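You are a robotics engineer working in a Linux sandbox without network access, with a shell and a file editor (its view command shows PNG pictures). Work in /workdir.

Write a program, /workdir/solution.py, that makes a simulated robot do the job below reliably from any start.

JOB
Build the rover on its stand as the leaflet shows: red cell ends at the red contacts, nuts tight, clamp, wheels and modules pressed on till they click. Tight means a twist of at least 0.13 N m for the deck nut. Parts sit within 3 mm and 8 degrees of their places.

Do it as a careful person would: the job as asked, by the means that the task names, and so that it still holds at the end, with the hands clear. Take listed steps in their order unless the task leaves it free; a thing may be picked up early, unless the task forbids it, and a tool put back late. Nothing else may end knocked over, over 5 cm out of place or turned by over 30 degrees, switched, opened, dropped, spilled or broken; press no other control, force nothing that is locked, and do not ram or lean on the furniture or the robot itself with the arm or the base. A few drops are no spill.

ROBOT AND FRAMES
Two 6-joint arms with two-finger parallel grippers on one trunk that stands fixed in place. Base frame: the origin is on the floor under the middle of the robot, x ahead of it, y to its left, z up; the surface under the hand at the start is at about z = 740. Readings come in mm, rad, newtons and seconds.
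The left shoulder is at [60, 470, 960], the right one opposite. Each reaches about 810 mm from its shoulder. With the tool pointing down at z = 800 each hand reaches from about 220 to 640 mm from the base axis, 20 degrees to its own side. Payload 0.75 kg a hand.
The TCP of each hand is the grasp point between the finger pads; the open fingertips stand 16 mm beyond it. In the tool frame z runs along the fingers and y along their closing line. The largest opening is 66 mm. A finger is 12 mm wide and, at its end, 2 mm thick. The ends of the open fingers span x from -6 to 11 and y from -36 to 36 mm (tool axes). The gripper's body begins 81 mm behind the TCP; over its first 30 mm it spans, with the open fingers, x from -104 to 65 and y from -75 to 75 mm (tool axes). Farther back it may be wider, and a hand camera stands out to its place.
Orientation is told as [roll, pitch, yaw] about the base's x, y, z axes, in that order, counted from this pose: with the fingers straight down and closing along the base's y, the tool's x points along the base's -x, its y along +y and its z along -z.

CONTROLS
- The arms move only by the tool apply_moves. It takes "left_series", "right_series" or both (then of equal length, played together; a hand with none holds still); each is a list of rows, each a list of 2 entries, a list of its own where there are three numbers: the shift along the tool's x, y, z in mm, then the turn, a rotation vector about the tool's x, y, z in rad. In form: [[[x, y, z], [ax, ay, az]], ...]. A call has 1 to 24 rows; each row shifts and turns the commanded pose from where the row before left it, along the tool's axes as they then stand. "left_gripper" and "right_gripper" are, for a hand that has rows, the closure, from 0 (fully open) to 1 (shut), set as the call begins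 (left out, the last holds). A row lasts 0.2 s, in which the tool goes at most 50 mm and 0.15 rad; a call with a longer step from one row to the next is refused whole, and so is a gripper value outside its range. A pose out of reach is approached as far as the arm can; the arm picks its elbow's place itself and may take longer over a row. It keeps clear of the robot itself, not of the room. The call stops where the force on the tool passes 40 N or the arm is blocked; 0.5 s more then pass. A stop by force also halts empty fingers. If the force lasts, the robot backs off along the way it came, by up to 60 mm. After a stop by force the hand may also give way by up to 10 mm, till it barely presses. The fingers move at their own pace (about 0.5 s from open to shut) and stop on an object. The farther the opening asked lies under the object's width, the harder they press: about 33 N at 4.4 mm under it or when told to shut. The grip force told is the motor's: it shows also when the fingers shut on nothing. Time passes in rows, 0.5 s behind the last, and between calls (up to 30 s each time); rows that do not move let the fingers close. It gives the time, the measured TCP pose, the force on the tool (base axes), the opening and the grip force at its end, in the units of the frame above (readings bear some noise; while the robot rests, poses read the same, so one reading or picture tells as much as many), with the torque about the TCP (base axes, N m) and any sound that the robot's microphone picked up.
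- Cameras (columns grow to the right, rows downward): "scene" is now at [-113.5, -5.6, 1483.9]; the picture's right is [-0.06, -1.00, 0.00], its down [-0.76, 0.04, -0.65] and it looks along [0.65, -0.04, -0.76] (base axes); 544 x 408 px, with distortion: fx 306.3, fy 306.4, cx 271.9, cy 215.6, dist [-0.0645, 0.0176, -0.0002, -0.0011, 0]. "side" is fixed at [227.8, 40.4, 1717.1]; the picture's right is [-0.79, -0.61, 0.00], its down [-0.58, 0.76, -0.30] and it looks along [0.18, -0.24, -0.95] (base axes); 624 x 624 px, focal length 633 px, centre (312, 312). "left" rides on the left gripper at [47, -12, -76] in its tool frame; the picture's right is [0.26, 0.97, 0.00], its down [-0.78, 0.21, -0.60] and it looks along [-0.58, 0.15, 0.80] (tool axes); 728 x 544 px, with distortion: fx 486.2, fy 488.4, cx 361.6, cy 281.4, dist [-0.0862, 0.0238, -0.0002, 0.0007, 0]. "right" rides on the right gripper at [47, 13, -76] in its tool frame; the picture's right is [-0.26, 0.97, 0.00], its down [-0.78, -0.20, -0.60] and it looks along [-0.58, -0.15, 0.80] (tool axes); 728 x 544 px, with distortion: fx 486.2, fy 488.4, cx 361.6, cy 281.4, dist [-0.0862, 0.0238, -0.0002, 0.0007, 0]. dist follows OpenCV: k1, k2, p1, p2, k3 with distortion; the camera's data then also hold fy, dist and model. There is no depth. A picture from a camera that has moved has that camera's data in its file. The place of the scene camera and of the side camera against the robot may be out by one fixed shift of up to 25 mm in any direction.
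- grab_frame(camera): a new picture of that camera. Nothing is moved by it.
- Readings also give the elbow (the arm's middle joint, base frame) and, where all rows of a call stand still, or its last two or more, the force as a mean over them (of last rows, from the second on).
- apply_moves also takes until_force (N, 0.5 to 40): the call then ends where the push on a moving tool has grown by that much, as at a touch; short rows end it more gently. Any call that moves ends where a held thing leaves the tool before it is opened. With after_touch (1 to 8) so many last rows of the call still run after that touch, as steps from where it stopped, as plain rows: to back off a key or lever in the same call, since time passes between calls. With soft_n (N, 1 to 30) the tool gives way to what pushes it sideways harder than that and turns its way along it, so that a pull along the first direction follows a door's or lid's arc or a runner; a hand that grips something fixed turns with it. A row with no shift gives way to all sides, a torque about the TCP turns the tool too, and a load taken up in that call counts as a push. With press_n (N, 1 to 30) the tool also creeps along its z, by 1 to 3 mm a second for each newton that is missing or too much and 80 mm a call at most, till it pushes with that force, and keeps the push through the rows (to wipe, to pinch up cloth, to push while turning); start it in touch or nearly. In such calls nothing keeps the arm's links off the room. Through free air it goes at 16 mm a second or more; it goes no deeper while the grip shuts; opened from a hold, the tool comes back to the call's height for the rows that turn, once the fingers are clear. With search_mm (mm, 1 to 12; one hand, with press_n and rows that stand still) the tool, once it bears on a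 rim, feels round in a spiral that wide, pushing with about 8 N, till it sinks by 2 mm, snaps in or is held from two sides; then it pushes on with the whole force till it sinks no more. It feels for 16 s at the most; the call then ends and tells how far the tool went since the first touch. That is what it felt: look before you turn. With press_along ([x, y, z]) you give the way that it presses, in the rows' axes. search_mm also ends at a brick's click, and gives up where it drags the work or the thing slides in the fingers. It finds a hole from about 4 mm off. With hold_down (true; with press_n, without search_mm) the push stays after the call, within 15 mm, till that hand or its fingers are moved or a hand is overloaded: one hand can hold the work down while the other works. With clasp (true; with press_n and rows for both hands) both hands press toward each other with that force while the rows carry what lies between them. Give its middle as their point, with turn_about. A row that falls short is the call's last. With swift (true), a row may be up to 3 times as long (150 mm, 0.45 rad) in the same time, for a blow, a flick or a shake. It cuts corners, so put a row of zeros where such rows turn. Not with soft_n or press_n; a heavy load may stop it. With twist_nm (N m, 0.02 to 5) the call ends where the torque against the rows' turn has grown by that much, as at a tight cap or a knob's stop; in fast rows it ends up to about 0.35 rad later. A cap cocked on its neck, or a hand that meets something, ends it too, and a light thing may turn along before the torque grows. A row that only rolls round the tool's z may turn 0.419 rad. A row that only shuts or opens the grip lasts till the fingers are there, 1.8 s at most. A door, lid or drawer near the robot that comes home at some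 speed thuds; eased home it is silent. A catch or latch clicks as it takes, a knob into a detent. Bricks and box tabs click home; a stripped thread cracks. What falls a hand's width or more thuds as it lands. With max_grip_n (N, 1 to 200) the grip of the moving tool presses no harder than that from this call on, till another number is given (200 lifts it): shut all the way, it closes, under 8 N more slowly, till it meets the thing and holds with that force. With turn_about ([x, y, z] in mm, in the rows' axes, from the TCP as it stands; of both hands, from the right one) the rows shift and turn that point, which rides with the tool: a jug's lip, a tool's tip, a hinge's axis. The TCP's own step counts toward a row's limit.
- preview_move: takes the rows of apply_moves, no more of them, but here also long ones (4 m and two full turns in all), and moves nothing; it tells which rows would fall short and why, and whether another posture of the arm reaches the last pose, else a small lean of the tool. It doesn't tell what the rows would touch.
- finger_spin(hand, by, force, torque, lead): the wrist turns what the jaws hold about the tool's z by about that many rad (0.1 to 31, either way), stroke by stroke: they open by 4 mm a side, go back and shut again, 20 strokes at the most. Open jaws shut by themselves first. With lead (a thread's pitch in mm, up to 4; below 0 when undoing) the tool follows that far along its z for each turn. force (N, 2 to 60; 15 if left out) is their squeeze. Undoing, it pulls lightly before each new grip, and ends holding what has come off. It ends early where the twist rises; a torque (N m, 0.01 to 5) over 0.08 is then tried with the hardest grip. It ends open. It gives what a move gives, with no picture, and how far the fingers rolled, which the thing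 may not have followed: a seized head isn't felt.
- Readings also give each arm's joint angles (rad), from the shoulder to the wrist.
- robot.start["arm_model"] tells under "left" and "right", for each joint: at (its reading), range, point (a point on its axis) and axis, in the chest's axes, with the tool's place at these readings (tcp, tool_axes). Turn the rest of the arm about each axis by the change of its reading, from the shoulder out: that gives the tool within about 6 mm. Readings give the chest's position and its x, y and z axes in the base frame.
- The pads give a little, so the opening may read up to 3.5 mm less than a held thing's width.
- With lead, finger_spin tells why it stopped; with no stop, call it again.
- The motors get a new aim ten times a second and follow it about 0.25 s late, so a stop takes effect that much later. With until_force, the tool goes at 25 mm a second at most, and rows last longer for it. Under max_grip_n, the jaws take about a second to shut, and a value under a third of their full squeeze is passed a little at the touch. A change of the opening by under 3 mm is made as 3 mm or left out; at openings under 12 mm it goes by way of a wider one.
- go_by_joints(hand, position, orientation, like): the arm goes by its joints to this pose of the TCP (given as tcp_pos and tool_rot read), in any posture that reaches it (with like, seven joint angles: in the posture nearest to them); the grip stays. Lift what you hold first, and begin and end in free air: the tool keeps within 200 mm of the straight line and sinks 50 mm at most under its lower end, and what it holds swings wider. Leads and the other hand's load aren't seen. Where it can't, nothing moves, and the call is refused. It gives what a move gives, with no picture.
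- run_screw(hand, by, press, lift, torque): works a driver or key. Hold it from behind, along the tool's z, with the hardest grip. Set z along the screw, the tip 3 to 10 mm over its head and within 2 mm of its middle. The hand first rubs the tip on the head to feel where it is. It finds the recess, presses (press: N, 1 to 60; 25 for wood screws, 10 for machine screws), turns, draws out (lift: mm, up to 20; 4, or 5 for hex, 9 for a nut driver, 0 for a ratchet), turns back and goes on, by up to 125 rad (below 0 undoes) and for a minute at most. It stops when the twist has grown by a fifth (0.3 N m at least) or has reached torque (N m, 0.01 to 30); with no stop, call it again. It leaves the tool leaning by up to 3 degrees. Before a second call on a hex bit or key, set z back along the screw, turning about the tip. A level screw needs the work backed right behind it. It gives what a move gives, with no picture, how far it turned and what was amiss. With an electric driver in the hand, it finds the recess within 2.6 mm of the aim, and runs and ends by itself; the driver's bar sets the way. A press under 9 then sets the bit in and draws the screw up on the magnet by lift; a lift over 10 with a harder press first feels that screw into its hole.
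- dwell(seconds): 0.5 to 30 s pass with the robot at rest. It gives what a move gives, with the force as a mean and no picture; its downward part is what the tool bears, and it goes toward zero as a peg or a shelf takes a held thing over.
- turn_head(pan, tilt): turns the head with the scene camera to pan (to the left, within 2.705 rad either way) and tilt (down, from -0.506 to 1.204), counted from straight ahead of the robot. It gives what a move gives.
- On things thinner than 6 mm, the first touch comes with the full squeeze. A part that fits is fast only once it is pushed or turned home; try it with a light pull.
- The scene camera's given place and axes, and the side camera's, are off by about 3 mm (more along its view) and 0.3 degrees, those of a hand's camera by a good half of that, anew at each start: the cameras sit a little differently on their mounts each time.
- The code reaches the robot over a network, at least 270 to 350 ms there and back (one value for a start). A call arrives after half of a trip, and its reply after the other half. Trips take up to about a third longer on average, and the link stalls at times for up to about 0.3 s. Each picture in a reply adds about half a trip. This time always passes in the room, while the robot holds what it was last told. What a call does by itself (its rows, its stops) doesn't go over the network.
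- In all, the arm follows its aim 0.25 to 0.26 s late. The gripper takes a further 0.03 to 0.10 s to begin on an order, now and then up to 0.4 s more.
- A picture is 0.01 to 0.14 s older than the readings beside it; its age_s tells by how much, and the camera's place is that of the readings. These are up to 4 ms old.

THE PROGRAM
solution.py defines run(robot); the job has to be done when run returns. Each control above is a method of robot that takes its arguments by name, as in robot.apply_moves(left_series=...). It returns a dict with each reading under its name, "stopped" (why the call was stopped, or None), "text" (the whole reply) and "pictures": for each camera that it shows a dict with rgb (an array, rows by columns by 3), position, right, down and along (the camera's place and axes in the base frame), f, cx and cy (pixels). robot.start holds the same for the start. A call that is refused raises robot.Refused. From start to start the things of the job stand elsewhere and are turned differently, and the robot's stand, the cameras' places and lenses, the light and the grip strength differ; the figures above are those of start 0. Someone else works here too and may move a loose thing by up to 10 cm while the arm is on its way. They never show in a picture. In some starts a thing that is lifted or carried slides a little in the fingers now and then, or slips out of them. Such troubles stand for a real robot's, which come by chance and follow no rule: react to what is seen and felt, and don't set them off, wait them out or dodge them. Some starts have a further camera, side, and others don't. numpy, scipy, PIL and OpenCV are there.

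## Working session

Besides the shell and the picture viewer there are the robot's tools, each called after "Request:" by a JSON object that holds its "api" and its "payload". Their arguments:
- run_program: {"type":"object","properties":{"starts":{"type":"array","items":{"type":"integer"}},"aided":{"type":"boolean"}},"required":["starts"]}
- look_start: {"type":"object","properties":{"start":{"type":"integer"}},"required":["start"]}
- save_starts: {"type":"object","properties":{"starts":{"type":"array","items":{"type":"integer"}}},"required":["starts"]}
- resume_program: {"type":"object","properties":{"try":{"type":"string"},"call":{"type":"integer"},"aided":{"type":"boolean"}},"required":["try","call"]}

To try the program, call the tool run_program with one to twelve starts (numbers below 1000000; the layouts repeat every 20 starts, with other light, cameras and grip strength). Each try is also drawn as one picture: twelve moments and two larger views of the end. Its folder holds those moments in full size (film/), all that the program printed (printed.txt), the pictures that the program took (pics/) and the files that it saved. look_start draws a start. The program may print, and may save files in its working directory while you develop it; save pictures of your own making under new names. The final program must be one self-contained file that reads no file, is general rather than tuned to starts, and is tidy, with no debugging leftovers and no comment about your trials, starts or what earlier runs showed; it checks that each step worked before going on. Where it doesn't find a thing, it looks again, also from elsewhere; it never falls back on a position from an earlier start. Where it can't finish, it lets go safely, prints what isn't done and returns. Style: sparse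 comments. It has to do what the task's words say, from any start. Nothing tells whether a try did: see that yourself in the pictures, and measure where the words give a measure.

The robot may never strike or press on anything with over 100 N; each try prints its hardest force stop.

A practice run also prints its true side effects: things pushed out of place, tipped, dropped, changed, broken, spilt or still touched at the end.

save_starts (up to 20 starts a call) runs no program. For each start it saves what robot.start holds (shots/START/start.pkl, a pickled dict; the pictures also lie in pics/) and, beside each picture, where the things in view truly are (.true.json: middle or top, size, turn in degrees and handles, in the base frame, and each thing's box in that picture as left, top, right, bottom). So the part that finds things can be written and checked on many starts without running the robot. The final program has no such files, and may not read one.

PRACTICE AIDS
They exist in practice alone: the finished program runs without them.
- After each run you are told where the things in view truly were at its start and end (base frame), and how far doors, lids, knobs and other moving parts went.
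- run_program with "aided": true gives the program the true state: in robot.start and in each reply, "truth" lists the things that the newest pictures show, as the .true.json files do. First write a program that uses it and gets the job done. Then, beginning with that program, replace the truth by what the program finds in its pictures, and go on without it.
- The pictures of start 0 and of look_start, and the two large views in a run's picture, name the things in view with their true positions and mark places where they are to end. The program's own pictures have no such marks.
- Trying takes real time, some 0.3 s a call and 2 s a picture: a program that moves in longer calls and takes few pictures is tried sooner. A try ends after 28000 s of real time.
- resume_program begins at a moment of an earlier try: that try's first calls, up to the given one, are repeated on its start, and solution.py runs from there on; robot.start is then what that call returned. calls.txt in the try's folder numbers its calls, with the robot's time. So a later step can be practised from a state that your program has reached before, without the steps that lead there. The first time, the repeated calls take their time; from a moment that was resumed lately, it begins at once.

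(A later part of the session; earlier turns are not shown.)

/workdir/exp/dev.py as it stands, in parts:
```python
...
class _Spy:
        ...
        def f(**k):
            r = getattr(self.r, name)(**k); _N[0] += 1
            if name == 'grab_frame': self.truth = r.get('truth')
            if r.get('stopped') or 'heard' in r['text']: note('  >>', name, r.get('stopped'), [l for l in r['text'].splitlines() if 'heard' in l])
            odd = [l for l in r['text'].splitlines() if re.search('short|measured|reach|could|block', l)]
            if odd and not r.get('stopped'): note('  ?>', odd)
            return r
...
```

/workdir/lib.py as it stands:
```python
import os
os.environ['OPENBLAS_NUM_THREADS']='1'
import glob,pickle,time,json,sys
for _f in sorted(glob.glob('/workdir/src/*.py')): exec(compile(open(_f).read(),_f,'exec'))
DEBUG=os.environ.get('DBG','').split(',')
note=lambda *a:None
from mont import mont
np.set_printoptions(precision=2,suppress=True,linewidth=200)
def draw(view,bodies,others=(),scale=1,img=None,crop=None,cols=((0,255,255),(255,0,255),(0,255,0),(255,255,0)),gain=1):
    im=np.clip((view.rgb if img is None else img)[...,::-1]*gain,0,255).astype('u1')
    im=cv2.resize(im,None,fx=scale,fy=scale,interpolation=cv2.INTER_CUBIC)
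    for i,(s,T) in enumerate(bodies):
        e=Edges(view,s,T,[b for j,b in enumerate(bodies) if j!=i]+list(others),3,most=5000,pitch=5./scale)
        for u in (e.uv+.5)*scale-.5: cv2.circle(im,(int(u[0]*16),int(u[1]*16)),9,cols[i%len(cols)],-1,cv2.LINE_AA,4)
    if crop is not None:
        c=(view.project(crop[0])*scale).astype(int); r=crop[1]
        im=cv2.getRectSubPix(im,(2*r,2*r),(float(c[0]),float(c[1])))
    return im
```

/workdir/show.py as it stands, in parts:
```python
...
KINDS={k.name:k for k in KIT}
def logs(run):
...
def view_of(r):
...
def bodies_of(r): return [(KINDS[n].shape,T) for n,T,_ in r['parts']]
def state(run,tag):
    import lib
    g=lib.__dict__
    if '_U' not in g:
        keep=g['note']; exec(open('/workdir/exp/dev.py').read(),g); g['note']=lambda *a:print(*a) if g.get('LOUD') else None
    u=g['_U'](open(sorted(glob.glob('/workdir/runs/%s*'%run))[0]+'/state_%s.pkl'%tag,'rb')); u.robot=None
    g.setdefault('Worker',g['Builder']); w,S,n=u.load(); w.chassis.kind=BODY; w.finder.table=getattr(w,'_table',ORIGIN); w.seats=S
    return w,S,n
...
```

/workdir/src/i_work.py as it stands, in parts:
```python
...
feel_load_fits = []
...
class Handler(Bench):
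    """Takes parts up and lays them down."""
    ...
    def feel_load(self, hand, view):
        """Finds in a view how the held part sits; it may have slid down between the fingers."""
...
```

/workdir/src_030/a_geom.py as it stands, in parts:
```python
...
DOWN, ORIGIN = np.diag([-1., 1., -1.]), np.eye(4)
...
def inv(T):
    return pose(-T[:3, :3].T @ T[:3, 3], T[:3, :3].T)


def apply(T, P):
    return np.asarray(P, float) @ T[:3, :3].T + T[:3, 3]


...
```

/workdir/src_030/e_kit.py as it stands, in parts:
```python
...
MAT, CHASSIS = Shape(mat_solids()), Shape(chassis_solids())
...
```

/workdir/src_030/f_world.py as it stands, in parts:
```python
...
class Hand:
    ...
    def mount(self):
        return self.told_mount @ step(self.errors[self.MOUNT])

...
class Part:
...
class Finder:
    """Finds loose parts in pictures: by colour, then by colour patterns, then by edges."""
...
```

```bash
cd /workdir; cat > tmp/ld2.py <<'EOF'
from show import *
import sys,types,lib
class H: pass
for d in sorted(glob.glob('/workdir/runs/%s*'%sys.argv[1])):
    run=d.split('/')[-1]; L=logs(run); prev=None; out={'left':[],'right':[]}
    for c,r in L.items():
        ld=r['load']; first=ld and prev!=ld[0]; prev=ld and ld[0]
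        if not first: continue
        k=KINDS[ld[0]]; v=view_of(r); h=H(); h.load=Part(k,ld[1]); h.tool=lambda r=r:r['tool']; h.arm=H(); h.arm.width=r['width']
        h.first_grip=h.grip=inv(r['tool'])@ld[1]; h.pinch=(np.array([3.3,0,10]),r['width']+1)
        w=H(); w.finder=Finder.__new__(Finder); w.finder.table=ORIGIN; w.bodies=lambda *a,r=r:bodies_of(r)+[(CHASSIS,r['chassis'])]
        g0=h.grip; Handler.feel_load(w,h,v); f=lib.feel_load_fits[1]
        D=inv(r['tool'])@f.T@inv(g0); e=apply(D,h.pinch[0])-h.pinch[0]
        out[r['hand']].append('%s%.1f'%(ld[0][:2],e[1]))
    for s,v in out.items(): print(run[-3:],s[0],' '.join(v[:18]))
EOF
./py tmp/ld2.py 030
```

```text
100 l wh0.9 ce1.0 de0.8 co0.8
100 r mo-1.1 mo-1.2 cl-0.8 wh-1.0 ce-1.1 ce-0.9 sp-0.4 sp-1.1 sp-0.9 sp-1.0 sp-0.9 nu-1.3 nu-0.5 nu-1.3 nu-1.3 nu-1.2 co-1.1 dr-1.1
102 l mo-0.3 wh0.2 ce-0.9 ce-0.7 sp-0.8
102 r mo0.1 mo0.1 cl0.5 wh0.3 ce0.4 ce0.7 sp0.5 sp0.6 sp0.6 sp1.4 sp0.0 sp0.5 sp0.4 sp0.6 sp0.2
103 l mo-0.4 wh-0.6 ce-0.6 ce-0.6 sp-0.7 de-0.5 nu-0.7
103 r mo0.4 cl0.7 wh0.5 sp0.7 sp0.4 sp0.5 sp0.8 nu0.6 nu0.2 nu0.6
104 l wh0.3 ce0.1 co-0.1
104 r mo-0.1 mo-0.3 cl0.1 wh0.1 ce0.1 ce0.3 sp0.1 sp0.3 sp0.3 sp0.2 de0.3 nu0.1 nu0.0 nu0.2 nu-0.2 co0.1 dr0.2 so0.1
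106 l mo1.0 wh0.5 ce0.4 ce0.4 de0.4
106 r mo-0.8 mo-0.9 cl-0.4 wh-0.6 ce-0.6 ce-0.5 sp-0.2 sp-0.2 sp-0.4 sp-0.3 nu-0.5 nu-0.8 nu-0.5
107 l mo1.1 wh0.8 ce0.7 ce0.6 de0.8 co0.8 dr0.7
107 r mo-0.6 cl-0.4 wh-0.5 sp-0.1 sp-0.1 sp-0.3 sp-0.2 nu-0.9 nu-0.4 nu-0.6 nu-0.7 so-0.3 so-0.4 ra-0.6 ra-0.5
108 l wh0.3 ce0.4 de0.3 co0.4
108 r mo-1.1 mo-1.0 cl-0.7 wh-0.9 ce-0.8 ce-0.6 sp-0.1 sp-0.3 sp-0.6 sp-0.6 nu-0.9 nu-1.0 nu-0.9 nu-1.0 co-0.8 dr-0.8 so-0.5 ra-0.8
110 l co-0.8 mo-0.5 wh-0.6 ce-0.9 ce-0.9 sp-0.6
110 r mo0.5 cl0.7 wh0.6 sp0.7 sp0.7 sp0.7 sp0.9 sp0.6 sp0.9 sp1.0 sp0.8 sp1.5 sp0.7 sp0.9 sp0.9 sp0.7 sp0.7
113 l mo-0.5 wh-0.7 ce-0.6 ce-0.8 sp-0.8 de-0.7 co-0.7 co-0.8 dr-0.8
113 r mo0.8 cl0.9 wh0.8 sp0.7 sp1.0 sp0.7 sp0.9 nu0.7 nu0.7 nu0.7 nu0.6 so0.8 ra0.7 ra0.5
114 l mo0.4 cl0.3 wh0.3 ce0.2 ce0.2 sp0.0 de0.2 nu0.3
114 r mo-0.2 mo-0.1 cl-0.2 wh-0.2 sp-0.1 sp-0.3 sp-0.2 sp-0.3 nu-0.6 nu-0.5 nu-0.4
115 l mo-0.4 wh-0.3 ce-0.9 ce-1.0 de-0.7
115 r mo0.2 cl0.7 wh0.2 sp0.6 sp0.6 sp0.5 sp0.4 nu0.3 nu0.1 nu0.2 nu0.1
118 l mo0.3 wh0.2 ce-0.1 ce0.1 sp-0.2
118 r mo-0.8 cl-0.5 wh-0.6 sp-0.2 sp-0.4 sp-0.5 sp-0.5 sp-0.5 sp-0.7 sp-0.6 sp-0.6 sp-0.5 sp-0.7 sp-0.6 sp-0.7
```

```bash
cd /workdir; cat > tmp/t5.py <<'EOF'
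from show import *
for s in (100,102,103,104,106,107,108,110,113,114,115,118):
    o=[]
    for tag in ('s',8):
        w,S,n=state('030_start%d'%s,tag)
        for h in w.hands:
            D=h.mount@inv(h.told_mount); P=np.array([3.3,0,10]); e=apply(D,P)-P
            o.append('%s %s'%(h.arm.name[0],e.round(1)))
    print(s,*o,np.sqrt(np.diag(h.cov))[12:18]*[1,1,1,1e3,1e3,1e3])
EOF
./py tmp/t5.py
```

```text
100 l [ 1.  -0.8 -1.4] r [ 0.1 -0.3  1.5] l [ 1.  -1.  -1.5] r [ 0.1 -0.5  1.6] [0.16 0.14 0.21 0.35 1.8  2.39]
102 l [-1.2  1.2  1.3] r [ 0.8  1.6 -3.1] l [-1.6  0.9  2.3] r [ 1.2  1.7 -3.7] [0.18 0.16 0.24 0.48 1.8  2.4 ]
103 l [-1.3  0.2  1.2] r [ 1.1 -1.   1.2] l [-1.1  0.3  1.3] r [ 1.1 -1.   1.3] [0.18 0.17 0.29 0.58 1.81 2.4 ]
104 l [-1.9  0.4  2. ] r [ 2.1  1.7 -0.7] l [-2.1  0.1  2.7] r [ 2.   1.7 -0.6] [0.17 0.16 0.26 0.4  1.8  2.38]
106 l [ 0.9 -0.3  0.4] r [0.1 1.  2. ] l [ 1.7 -0.2  0.5] r [0.5 1.  1.7] [0.17 0.16 0.26 0.45 1.8  2.4 ]
107 l [-2.7  1.6  0.1] r [ 0.6  0.6 -1.1] l [-2.3  1.8 -0.2] r [ 0.6  0.4 -1.4] [0.19 0.22 0.36 0.63 1.82 2.4 ]
108 l [ 0.9 -1.   0.6] r [ 1.6  1.1 -1. ] l [ 0.8 -1.5  2.3] r [ 2.1  1.3 -1.5] [0.17 0.18 0.28 0.42 1.8  2.39]
110 l [ 0.8 -0.7 -4.7] r [-0.7 -1.   1.4] l [ 0.9 -0.8 -4.7] r [-0.6 -1.   1.8] [0.17 0.15 0.27 0.56 1.8  2.4 ]
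113 l [ 1.3 -0.4 -2.5] r [ 0.4  2.1 -1.4] l [ 1.4 -0.4 -2.5] r [ 0.6  2.1 -1.4] [0.17 0.15 0.24 0.46 1.8  2.39]
114 l [0.1 1.3 0.7] r [ 0.1 -3.2  2.3] l [0.2 1.2 0.9] r [-0.4 -3.6  3.1] [0.17 0.21 0.37 0.67 1.81 2.4 ]
115 l [-1.5 -0.8  0.3] r [-1.  -0.9  2.8] l [-1.5 -1.2  0.7] r [-1.  -0.9  3.2] [0.18 0.21 0.35 0.6  1.81 2.4 ]
118 l [ 1.9 -1.2  0.1] r [0.5 0.6 0.5] l [ 1.7 -1.5 -0. ] r [0.4 0.5 1.2] [0.17 0.14 0.24 0.49 1.8  2.4 ]
```

```bash
cd /workdir && ls && wc -l src/*
```

```text
ba.py
build.py
cal.py
exp
lib.py
models.py
mont.py
o.sh
parts.py
pics
py
runs
shots
show.py
solution.py
src
src_026
src_030
start0
sub.py
tmp
   142 src/a_geom.py
   153 src/b_shape.py
   236 src/c_vision.py
   240 src/d_arm.py
   170 src/e_kit.py
   314 src/f_world.py
   278 src/g_plan.py
   207 src/h_bench.py
   239 src/i_work.py
   372 src/j_build.py
  2351 total
```

```bash
cd /workdir && cat src/d_arm.py
```

```text
# ---------------------------------------------------------------- arms

UPPER_ARM, CRANK = np.hypot(60, 300), np.arctan2(60, 300)
FOREARM, HAND, STRETCH, WIDEST = 300., 199.7, 592., 66.
LOW = np.array([-2.4, -1.5, .2, -2.6, .22, -2.95])
HIGH = np.array([2.4, 1.215, 2.6, 2.6, 2.15, 2.95])
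STIFFNESS = np.array([250., 280., 220., 65., 75., 65.])
SAG = np.array([0, .0026, .0023, .005, .005, 0])
IDLE_PLAY = np.array([.0025, .001, .0005, .003, .004, .004])
SHIFT_NOISE, TURN_NOISE = .3, .0025
LEVER = np.array([550., 550., 350., 200., 200., 60.])
STILL = [[0., 0., 0.], [0., 0., 0.]]


class Arm:
    """One arm in terms of its own readings.

    Friction lets each joint rest anywhere in a band around its command. The middle and the width of that band
    are learnt while the arm moves, and commands are led ahead by them.
    """

    def __init__(self, rig, side):
        self.rig, self.side, self.name = rig, side, 'left' if side > 0 else 'right'
        self.shoulder = np.array([60., 470. * side, 960.])
        self.signs = np.array([-side, 1, 1, -side, 1, -side])
        self.band = np.repeat([0., 1.], 6)
        self.doubt = np.diag(np.repeat([.003, .2], 6)) ** 2
        self.aim = self.q = self.width = self.torque = self.force = None
        self.lost, self.lean = True, None

    def links(self, q):
        """Tool pose, and a point and the axis of each joint."""
        waist = rz(q[0])
        fore = waist @ ry(q[1] + q[2])
        rolled = fore @ rz(q[3])
        R = rolled @ ry(q[4]) @ rz(q[5])
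        elbow = self.shoulder + waist @ ry(q[1] + CRANK)[:, 2] * UPPER_ARM
        wrist = elbow + fore[:, 2] * FOREARM
        return (pose(wrist + R[:, 2] * HAND, R), np.array([self.shoulder] * 2 + [elbow] + [wrist] * 3),
                np.array([EZ, waist[:, 1], waist[:, 1], fore[:, 2], rolled[:, 1], R[:, 2]]))

    def tool(self, q):
        return self.links(q)[0]

    def jacobian(self, q, point=None):
        T, points, axes = self.links(q)
        return np.c_[np.cross(axes, (T[:3, 3] if point is None else point) - points), axes].T

    def weight_torque(self, q):
        T, points, axes = self.links(q)
        middles = np.array([points[1:3].mean(0), points[2:4].mean(0), T[:3, 3] - 110 * T[:3, 2]])
        carried = np.array([[0, 0, 0], [1, 1, 1], [0, 1, 1], [0, 0, 1], [0, 0, 1], [0, 0, 0]]) * [7.8, 5.9, 8.8]
        return np.einsum('jm,jmi,ji->j', carried, np.cross(middles - points[:, None], -EZ), axes) / 1000

    def joints(self, T):
        """Joint angles for tool poses, and how far the wrist then is from the shoulder."""
        w = T[..., :3, 3] - T[..., :3, 2] * HAND - self.shoulder
        far = norm(w)
        bend = np.arccos(np.clip((far ** 2 - UPPER_ARM ** 2 - FOREARM ** 2) / (2 * UPPER_ARM * FOREARM), -1, 1))
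        q1 = np.arctan2(w[..., 1], w[..., 0])
        q2 = np.arctan2(norm(w[..., :2]), w[..., 2]) - CRANK - np.arctan2(
            FOREARM * np.sin(bend), UPPER_ARM + FOREARM * np.cos(bend))
        pitch = q2 + bend + CRANK
        out, across = np.stack([np.cos(q1), np.sin(q1), 0 * q1], -1), np.stack([-np.sin(q1), np.cos(q1), 0 * q1], -1)
        c, s = np.cos(pitch)[..., None], np.sin(pitch)[..., None]
        M = np.stack([out * c - EZ * s, across, out * s + EZ * c], -2) @ T[..., :3, :3]
        return np.stack([q1, q2, bend + CRANK, np.arctan2(M[..., 1, 2], M[..., 0, 2]),
                         np.arccos(np.clip(M[..., 2, 2], -1, 1)), np.arctan2(M[..., 2, 1], -M[..., 2, 0])], -1), far

    def read(self, reply):
        def get(key):
            return np.array(reply[self.name + '_' + key], float)
        q = get('joint angles')[[0, 1, 3, 4, 5, 6]] * self.signs
        T, J = self.tool(q), self.jacobian(q)
        told = Rotation.from_euler('xyz', get('tool_rot')).as_matrix() @ DOWN
        miss = np.r_[get('tcp_pos') - T[:3, 3], rotvec(told @ T[:3, :3].T)]
        trust = J.T / np.repeat([.1, .0007], 3) ** 2
        self.q = q + np.linalg.solve(trust @ J + np.eye(6) / .0006 ** 2, trust @ miss)
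        self.force, self.width = get('force'), float(get('gripper_width'))
        self.torque = J.T @ np.r_[self.force / 1000, get('moment')]

    def play(self, q, band=None):
        """How far the joints sag from their commands, and the half widths of their bands."""
        band = self.band if band is None else band
        load = self.weight_torque(q)
        return load * SAG + band[..., :6], (np.abs(load) * .0021 + IDLE_PLAY) * band[..., 6:]

    def order_for(self, q, way=0):
        """The command that brings the joints to q when they move in the given ways (0: keeps them there)."""
        sag, half = self.play(q)
        return q - sag + way * half

    def scatter(self, shift, turn):
        """Covariance of the joints for a scatter of the tool's pose."""
        back = np.linalg.inv(self.jacobian(self.q))
        return back @ spread(shift, turn) @ back.T

    def learn(self, before, turned):
        sag, half = self.play(self.q)
        moved, off = self.q - before, self.q - self.command - sag
        travel = np.abs(moved) @ LEVER
        self.doubt[:6, :6] += np.diag(IDLE_PLAY + half / 3) ** 2 * min(.06 + travel / 400, .4) ** 2
        self.doubt[:6, :6] += self.scatter(.05, TURN_NOISE * 1.3 * turned)
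        self.doubt[6:, 6:] += np.eye(6) * (.01 + min(travel / 4000, .05)) ** 2
        slid = (np.abs(moved) > .0016) & (moved * off < .3 * half * np.abs(moved))
        way = np.where(slid, np.sign(moved), -np.sign(off))
        used = slid | (np.abs(off) > half)
        H = np.c_[np.eye(6), np.diag(-way * half / self.band[6:])][used]
        noise = (self.scatter(SHIFT_NOISE, 0) + np.eye(6) * .0006 ** 2)[used][:, used]
        gain = self.doubt @ H.T @ np.linalg.inv(H @ self.doubt @ H.T + noise)
        self.band += gain @ (off + way * half)[used]
        self.doubt -= gain @ H @ self.doubt
        self.band[6:] = np.clip(self.band[6:], .4, 1.8)

    @property
    def command(self):
        return self.joints(self.aim)[0]

    @property
    def astray(self):
        return self.lost or np.abs(self.command - self.order_for(self.q)).max() > .06

    def resume(self):
        """Sets the command anew; in free air only."""
        order = self.order_for(self.q)
        self.aim, self.lost = self.tool(order), False
        self.rig.call('go_by_joints', hand=self.name, position=self.aim[:3, 3].tolist(),
                      orientation=Rotation.from_matrix(self.aim[:3, :3] @ DOWN).as_euler('xyz').tolist(),
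                      like=np.insert(order * self.signs, 2, 0).tolist())

    def rows(self, orders, pace):
        """Rows of apply_moves that lead through the given commands, each with the pose commanded at its end."""
        rows, aim, q = [], self.aim, self.command
        for goal in orders:
            goal = np.clip(goal, LOW - .06, HIGH + [.1, .004, .1, .1, .04, .08])
            whole, count = change(aim, self.tool(goal)), 1
            straight = norm(whole[3:]) < 1e-5 and norm(whole[:3]) < 40
            while True:
                poses = [aim @ step(whole * f) if straight else self.tool(q + (goal - q) * f)
                         for f in np.linspace(0, 1, count + 1)]
                steps = np.array([change(a, b) for a, b in zip(poses, poses[1:])])
                over = max(norm(steps[:, :3]).max() / pace, norm(steps[:, 3:]).max() / .145)
                if over <= 1:
                    break
                count = max(count + 1, int(count * over))
            for T in poses[1:]:
                d = change(aim, T)
                d = np.r_[d[:3].round(1), d[3:].round(4) * (not straight)]
                aim = aim @ step(d)
                rows.append(([d[:3].tolist(), d[3:].tolist()], aim))
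            q = goal
        return rows

    def play_rows(self, rows, wait=0, width=None, **options):
        """Plays rows; first, the fingers may be given so many rows to take up a width."""
        rows, self.lean = [(STILL, self.aim)] * wait + rows, None
        if width is not None:
            options[self.name + '_gripper'] = float(np.clip(1 - width / WIDEST, 0, 1))
        for first in range(0, len(rows), 24):
            series, aims = zip(*rows[first:first + 24])
            reply = self.rig.call('apply_moves', **{self.name + '_series': list(series)}, **options)
            self.aim = aims[-1]
            if reply['stopped']:
                self.aim, self.lost = self.tool(self.q), True
                raise Stopped(reply['stopped'])

    def send(self, orders, pace=40., **options):
        self.play_rows(self.rows(orders, pace), **options)

    def slide(self, path, pace=40., **options):
        """Moves the joints along a path, making up for their friction."""
        before = [self.q, *path]
        orders = [self.order_for(b, np.clip((b - a) * 250, -1, 1)) for a, b in zip(before, path)]
        self.send(orders, pace, **options)

    def nudge(self, q, point, weights, free, force):
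        """Makes a small move to q. The weights (base axes) tell which errors count at a point of the tool.

        Aims scatter, and more so when they turn. So commands are tried on the friction model first.
        With a force, the command then leans on so that the point pushes with it.
        """
        rng, before = np.random.default_rng(0), self.q
        J, wanted = self.jacobian(before, apply(self.tool(before), point)), q - before
        sag, half = self.play(before, rng.multivariate_normal(self.band, self.doubt, 24))
        kept = self.aim if self.lean is None else self.tool(self.command - self.lean)
        led = self.tool(self.order_for(before + wanted, np.clip(wanted * 400, -1, 1)))
        options = []
        for turned, aim in enumerate((shifted(kept, J[:3] @ wanted), led)):
            order = self.joints(aim)[0]
            back = np.linalg.inv(self.jacobian(order))
            noise = rng.normal(size=(24, 6)) * np.repeat([SHIFT_NOISE, TURN_NOISE * 1.4 * turned], 3)
            rest, d = order + sag + (noise - noise.mean(0)) @ back.T, np.zeros(3)
            for width in (2.5, 1.2, .5, .2):
                tries = d + rng.normal(size=(200, 3)) * width * np.linspace(0, 1, 200)[:, None] ** .3
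                middle = rest + (tries @ back[:, :3].T)[:, None]
                miss = (np.clip(before, middle - half, middle + half) - before - wanted) @ (weights @ J).T
                cost = (miss ** 2).sum(2).mean(1) + .002 * (tries ** 2).sum(1)
                d = tries[cost.argmin()]
            options.append((cost.min() + .06 * turned, turned, shifted(aim, d)))
        _, turned, aim = min(options, key=lambda o: o[0])
        lean = J[:3].T @ force / 1000 / STIFFNESS
        self.send([self.joints(aim)[0] + lean], 2.5)
        self.lean = lean if lean.any() else None
        if free:
            self.learn(before, turned)

    def ease(self, force=0 * EZ, **options):
        """Stops pushing, but for a force."""
        self.send([self.order_for(self.q) + self.jacobian(self.q)[:3].T @ force / 1000 / STIFFNESS], 4., **options)

    def open_to(self, width, wait=3, **options):
        self.play_rows([], wait, width, **options)


class Rig:
    """The robot, with the latest readings of both arms and the catches heard to take (1) or to let go (-1)."""

    def __init__(self, robot):
        self.robot, self.catches = robot, []
        self.arms = Arm(self, 1), Arm(self, -1)
        for arm in self.arms:
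            arm.read(robot.start)

    def ask(self, control, **arguments):
        try:
            reply = getattr(self.robot, control)(**arguments)
        except self.robot.Refused as why:
            raise Trouble(f'{control} was refused: {why}')
        heard = reply['text'].lower().partition('heard:')[2].partition('\n')[0]
        self.catches += [-1 if sound == 'pop' else 1 for sound in re.findall('snap|click|pop', heard)]
        return reply

    def call(self, control, **arguments):
        reply = self.ask(control, **arguments)
        for arm in self.arms:
            arm.read(reply)
        return reply

    def picture(self, camera):
        return self.ask('grab_frame', camera=camera)['pictures'][camera]
```

```bash
cd /workdir && cat src/h_bench.py
```

```text
# ---------------------------------------------------------------- looking and moving about

KIT = {DECK: 1, MOTOR: 2, CELL: 2, CONTROLLER: 1, DRIVER: 1, WHEEL: 2, RANGE: 1, CLAMP: 1, SOUNDER: 1, SPACER: 4, NUT: 4}
FRAME = Shape(box((-300, 185), (-700, 700), (700, 840), DARK) + sum([rod((60, 470 * s), (840, 1000), 95, DARK) for s in BOTH], []))


class Bench:
    """The two hands, and the things on the table as far as they have been seen."""

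    def __init__(self, rig):
        self.rig, self.parts, self.views, self.active = rig, [], [], None
        self.finder, self.chassis = Finder(), Part(BODY, ORIGIN)
        self.cells = np.array([(x, y, 5.) for x in np.arange(-185, 161, 15) for y in np.arange(-435, 436, 15)])
        self.hands, self.top, self._relief = [], self.chassis, (None, None)

    def bodies(self, *but):
        held = {hand.load: hand.held for hand in self.hands if hand.load}
        return [(p.kind.shape, held.get(p, p.T)) for p in self.parts + [self.chassis] if p not in but]

    def relief(self, *but):
        base = self.hands[0].base
        frame = pose((base[:3, 3] / 8).round() * 8, rz(round(heading(base[:, 0]) / .03) * .03))
        bodies = [(shape, pose((T[:3, 3] * 2).round() / 2, rotation(rotvec(T[:3, :3]).round(2))))
                  for shape, T in self.bodies(*but, *[hand.load for hand in self.hands])]
        bodies += [(MAT, ORIGIN), (SURROUNDS, self.finder.table), (FRAME, frame)]
        key = b''.join(T.tobytes() for _, T in bodies)
        if key != self._relief[0]:
            self._relief = key, Relief(bodies)
        return self._relief[1]

    def begin(self):
        """Clears the head's view, finds the station, lets each hand find it too, and looks for the parts."""
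        rig, start = self.rig, self.rig.robot.start
        self.hands = [Hand(arm, start['pictures'][arm.name], pose([-480, 0, -748])) for arm in rig.arms]
        for hand in self.hands:
            hand.arm.resume()
            hand.arm.slide([hand.idle], width=WIDEST)
        for pan, tilt in ((0, .95), (-.3, .8), (.3, .8)):
            rig.call('turn_head', pan=pan, tilt=tilt)
            view = View(rig.picture('scene'))
            view.T = self.hands[0].base @ view.T
            station, score = rough_fit(BENCH, spread([100, 150, 3], [.005, .005, .25]), view)
            if score > .25:
                break
        else:
            raise Trouble('the station is not to be seen')
        for hand in self.hands:
            hand.base = inv(station) @ hand.base
        self.views = [self.find_station(hand, True) for hand in self.hands]
        seen_from = [hand.seen_at for hand in self.hands]
        self.survey()
        for hand, q in zip(self.hands, seen_from):
            hand.anchor = q, hand.tool(q)

    def find_station(self, hand, first=False):
        for k in range(5):
            self.turn_to(np.array([-20, hand.side * (70 - 20 * k), 0]), 290 - 15 * k, [hand], rz(2. * k) @ [.1 * k, 0, -1])
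            view = self.look(hand, first)
            if view.sure:
                return view
        raise Trouble(f'the {hand.arm.name} hand does not find the station')

    def use(self, hand):
        """Sends the other hand out of the way."""
        if self.active not in (None, hand):
            self.rest(self.active)
        self.active = hand

    def rest(self, hand):
        self.go(hand, hand.tool(hand.idle))

    def go(self, hand, tool, pace=45.):
        if hand.arm.astray:
            hand.arm.resume()
        hand.arm.slide(plan_route(hand, self.relief(), tool), pace)
        if hand.arm.astray:
            raise Stopped(f'the {hand.arm.name} arm has not got where it was sent')

    def turn_to(self, point, distance, hands=None, along=-EZ):
        hand, tool = plan_look(hands or self.hands, self.relief(), point, distance, along)
        self.use(hand)
        if hand.arm.width < WIDEST - 3:
            hand.arm.open_to(WIDEST)
        self.go(hand, tool)
        return hand

    def track(self, shape, T, cov, slip, view, others):
        """Fits a thing that mostly stays put but may have slid; tells also whether it has."""
        fit = Fit(shape, T, cov, [view], others)
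        if fit.share < .5 and fit.count > 80:
            slid = Fit(shape, T, cov + slip, [view], others)
            if slid.share > max(.33, 1.25 * fit.share):
                return slid, True
        return fit, False

    def look(self, hand, first=False):
        """Takes a picture and finds from it where the hand truly is, and the rover, which has play on its stand."""
        view = hand.view(self.rig.picture(hand.arm.name))
        others = self.bodies() + self.finder.fixed[1:]
        if first:
            T = rough_fit(BENCH, hand.doubt(), view)[0]
            for _ in range(4):
                fit = Fit(STATION, T, hand.doubt() / 20, [view], others, tries=3000)
                T = fit.T
        else:
            fit, slid = self.track(MAT, ORIGIN, hand.doubt(), sliding(5, 200), view, others)
            for each in self.hands * slid:
                each.unsettle(5.)
        view.sure, view.fit = fit.share > (.42 if first else .3) and fit.count > 30, [fit]
        if view.sure:
            hand.learn(view, fit.T, fit.info)
        if view.sure or not first:
            self.follow_rover(hand, view)
        return view

    def follow_rover(self, hand, view):
        top, doubt, play = self.top, hand.doubt(), sliding(.4, 70)
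        A = adjoint(inv(top.T))
        fit, slid = self.track(top.kind.shape, top.T, A @ (doubt + play) @ A.T, sliding(2, 70), view,
                               self.bodies(top) + self.finder.fixed)
        view.fit.append(fit)
        view.amiss = fit.count > 150 and fit.share < .1
        if fit.count > 40 and fit.share > .25:
            play, seen, info = sliding(2, 70) if slid else play, fit.T @ inv(top.T), A.T @ fit.info @ A
            error = step(doubt @ np.linalg.solve(doubt + play, change(ORIGIN, seen)))
            hand.learn(view, error, info @ np.linalg.inv(np.eye(6) + play @ info))
            motion = step(change(error, seen))
            for part in [self.chassis] + [p for p in self.parts if p.seat]:
                part.T = motion @ part.T

    def cover(self, views):
        """How well each cell of the table has been seen."""
        seen = np.zeros(len(self.cells))
        for view in views:
            sight_ = self.cells - view.T[:3, 3]
            shown = np.all([view.shows(view.project(self.cells + d)) for d in 14 * np.r_[np.eye(3), -np.eye(3)[:2]]], 0)
            seen += shown * np.clip(2.5 * -unit(sight_)[:, 2] - 1.1, 0, 1) * np.clip((420 - norm(sight_)) / 130, 0, 1)
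        return seen

    def scan(self, need, views, most, slant, least=.1):
        """Looks at the table till its cells have been seen as often as needed."""
        near = np.exp(-.5 * (norm(self.cells[:, None] - self.cells) / 55) ** 2)
        aimed = np.zeros(len(self.cells))
        for _ in range(most):
            lack = near @ np.clip(need - self.cover(views), 0, 1) / near.sum(1).max() / (1 + 2 * aimed)
            if lack.max() < least:
                break
            k = (lack * (1 + 3 * (self.cells[:, 1] * self.active.side > -60) * (lack > least))).argmax()
            aimed += near[k]
            with suppress(Trouble):
                view = self.look(self.turn_to(self.cells[k], 235, along=rz(2.4 * len(views)) @ [slant, 0, -1]))
                views += [view] * bool(view.sure)
        return views

    def missing(self):
        return {kind: n for kind, count in KIT.items() if (n := count - sum(p.kind is kind for p in self.parts))}

    def recognise(self, views, least=.4):
        for view in views:
            self.finder.prepare(view, self.bodies())
        for kind, count in self.missing().items():
            self.parts += self.finder.search(kind, count, views, self.bodies(), least)

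    def survey(self, kind=None):
        """Looks over the whole table, and again from elsewhere while parts (of a kind) are missing."""
        views, self.views = self.views, []
        for need, most, slant, least in ((1.1, 18, .2, .45), (2.2, 12, .45, .33), (3.3, 10, .6, .2)):
            self.recognise(self.scan(need, views, most, slant), least)
            if kind not in self.missing() if kind else not self.missing():
                break

    def search_near(self, kind, place, views=()):
        """Looks for a part that is not where it was."""
        views, near = list(views), norm(self.cells - place * [1, 1, 0])
        for need, most in ((0, 0), (1.2 * (near < 45), 2), (1.5 * (near < 120), 5)):
            self.recognise(self.scan(need, views, most, .45, .02))
            if kind not in self.missing():
                return
        self.survey(kind)

    def review(self, part, view):
        """Corrects a lying part's pose by a new view; False if it isn't there."""
        finder, kind, others = self.finder, part.kind, self.bodies(part)
        finder.prepare(view, others)
        fit = Fit(kind.shape, part.T, spread(1., .025), [view], finder.fixed + others)
        stayed = finder.rate(kind, fit, [view]).merit > finder.FAINT and kind.off(fit.T, part.T)[0] < 2
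        views = finder.showing(kind, part.T, part.views, 2) * int(stayed) + [view]
        for earlier in views[:-1]:
            finder.prepare(earlier, others)
        found = [finder.identify(kind, view, part.T[:3, 3], views, others)]
        found.append(finder.rate(kind, finder.settle(kind, part.T, views, others), views))
        found[-1].weight *= 1.15
        best = max(found, key=lambda p: p.weight)
        note('review', kind.name, stayed, '%.2f' % best.merit, change(part.T, kind.nearest(best.T, part.T)))
        if best.merit < (finder.FAINT if stayed and best is found[-1] else finder.LEAST):
            return False
        T = kind.nearest(best.T, part.T)
        if kind is WHEEL:
            sides = [T, T @ pose(R=rx(PI))]
            T = max(sides, key=lambda T: sum(finder.evidence(v, *skin(kind.shape, T, v.T[:3, 3], 30)[:2]).sum() for v in views)
                    + 4 * T[:3, 2] @ part.T[:3, 2])
            note('sides', [[round(float(finder.evidence(v, *skin(kind.shape, T, v.T[:3, 3], 30)[:2]).sum())) for v in views] for T in sides], T[:3, 2])
        part.T = Fit(kind.shape, T, world_spread(T, [.25, .25, .1], .003), [view], finder.fixed + others).T
        part.views, part.merit = views, best.merit
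        return True
```

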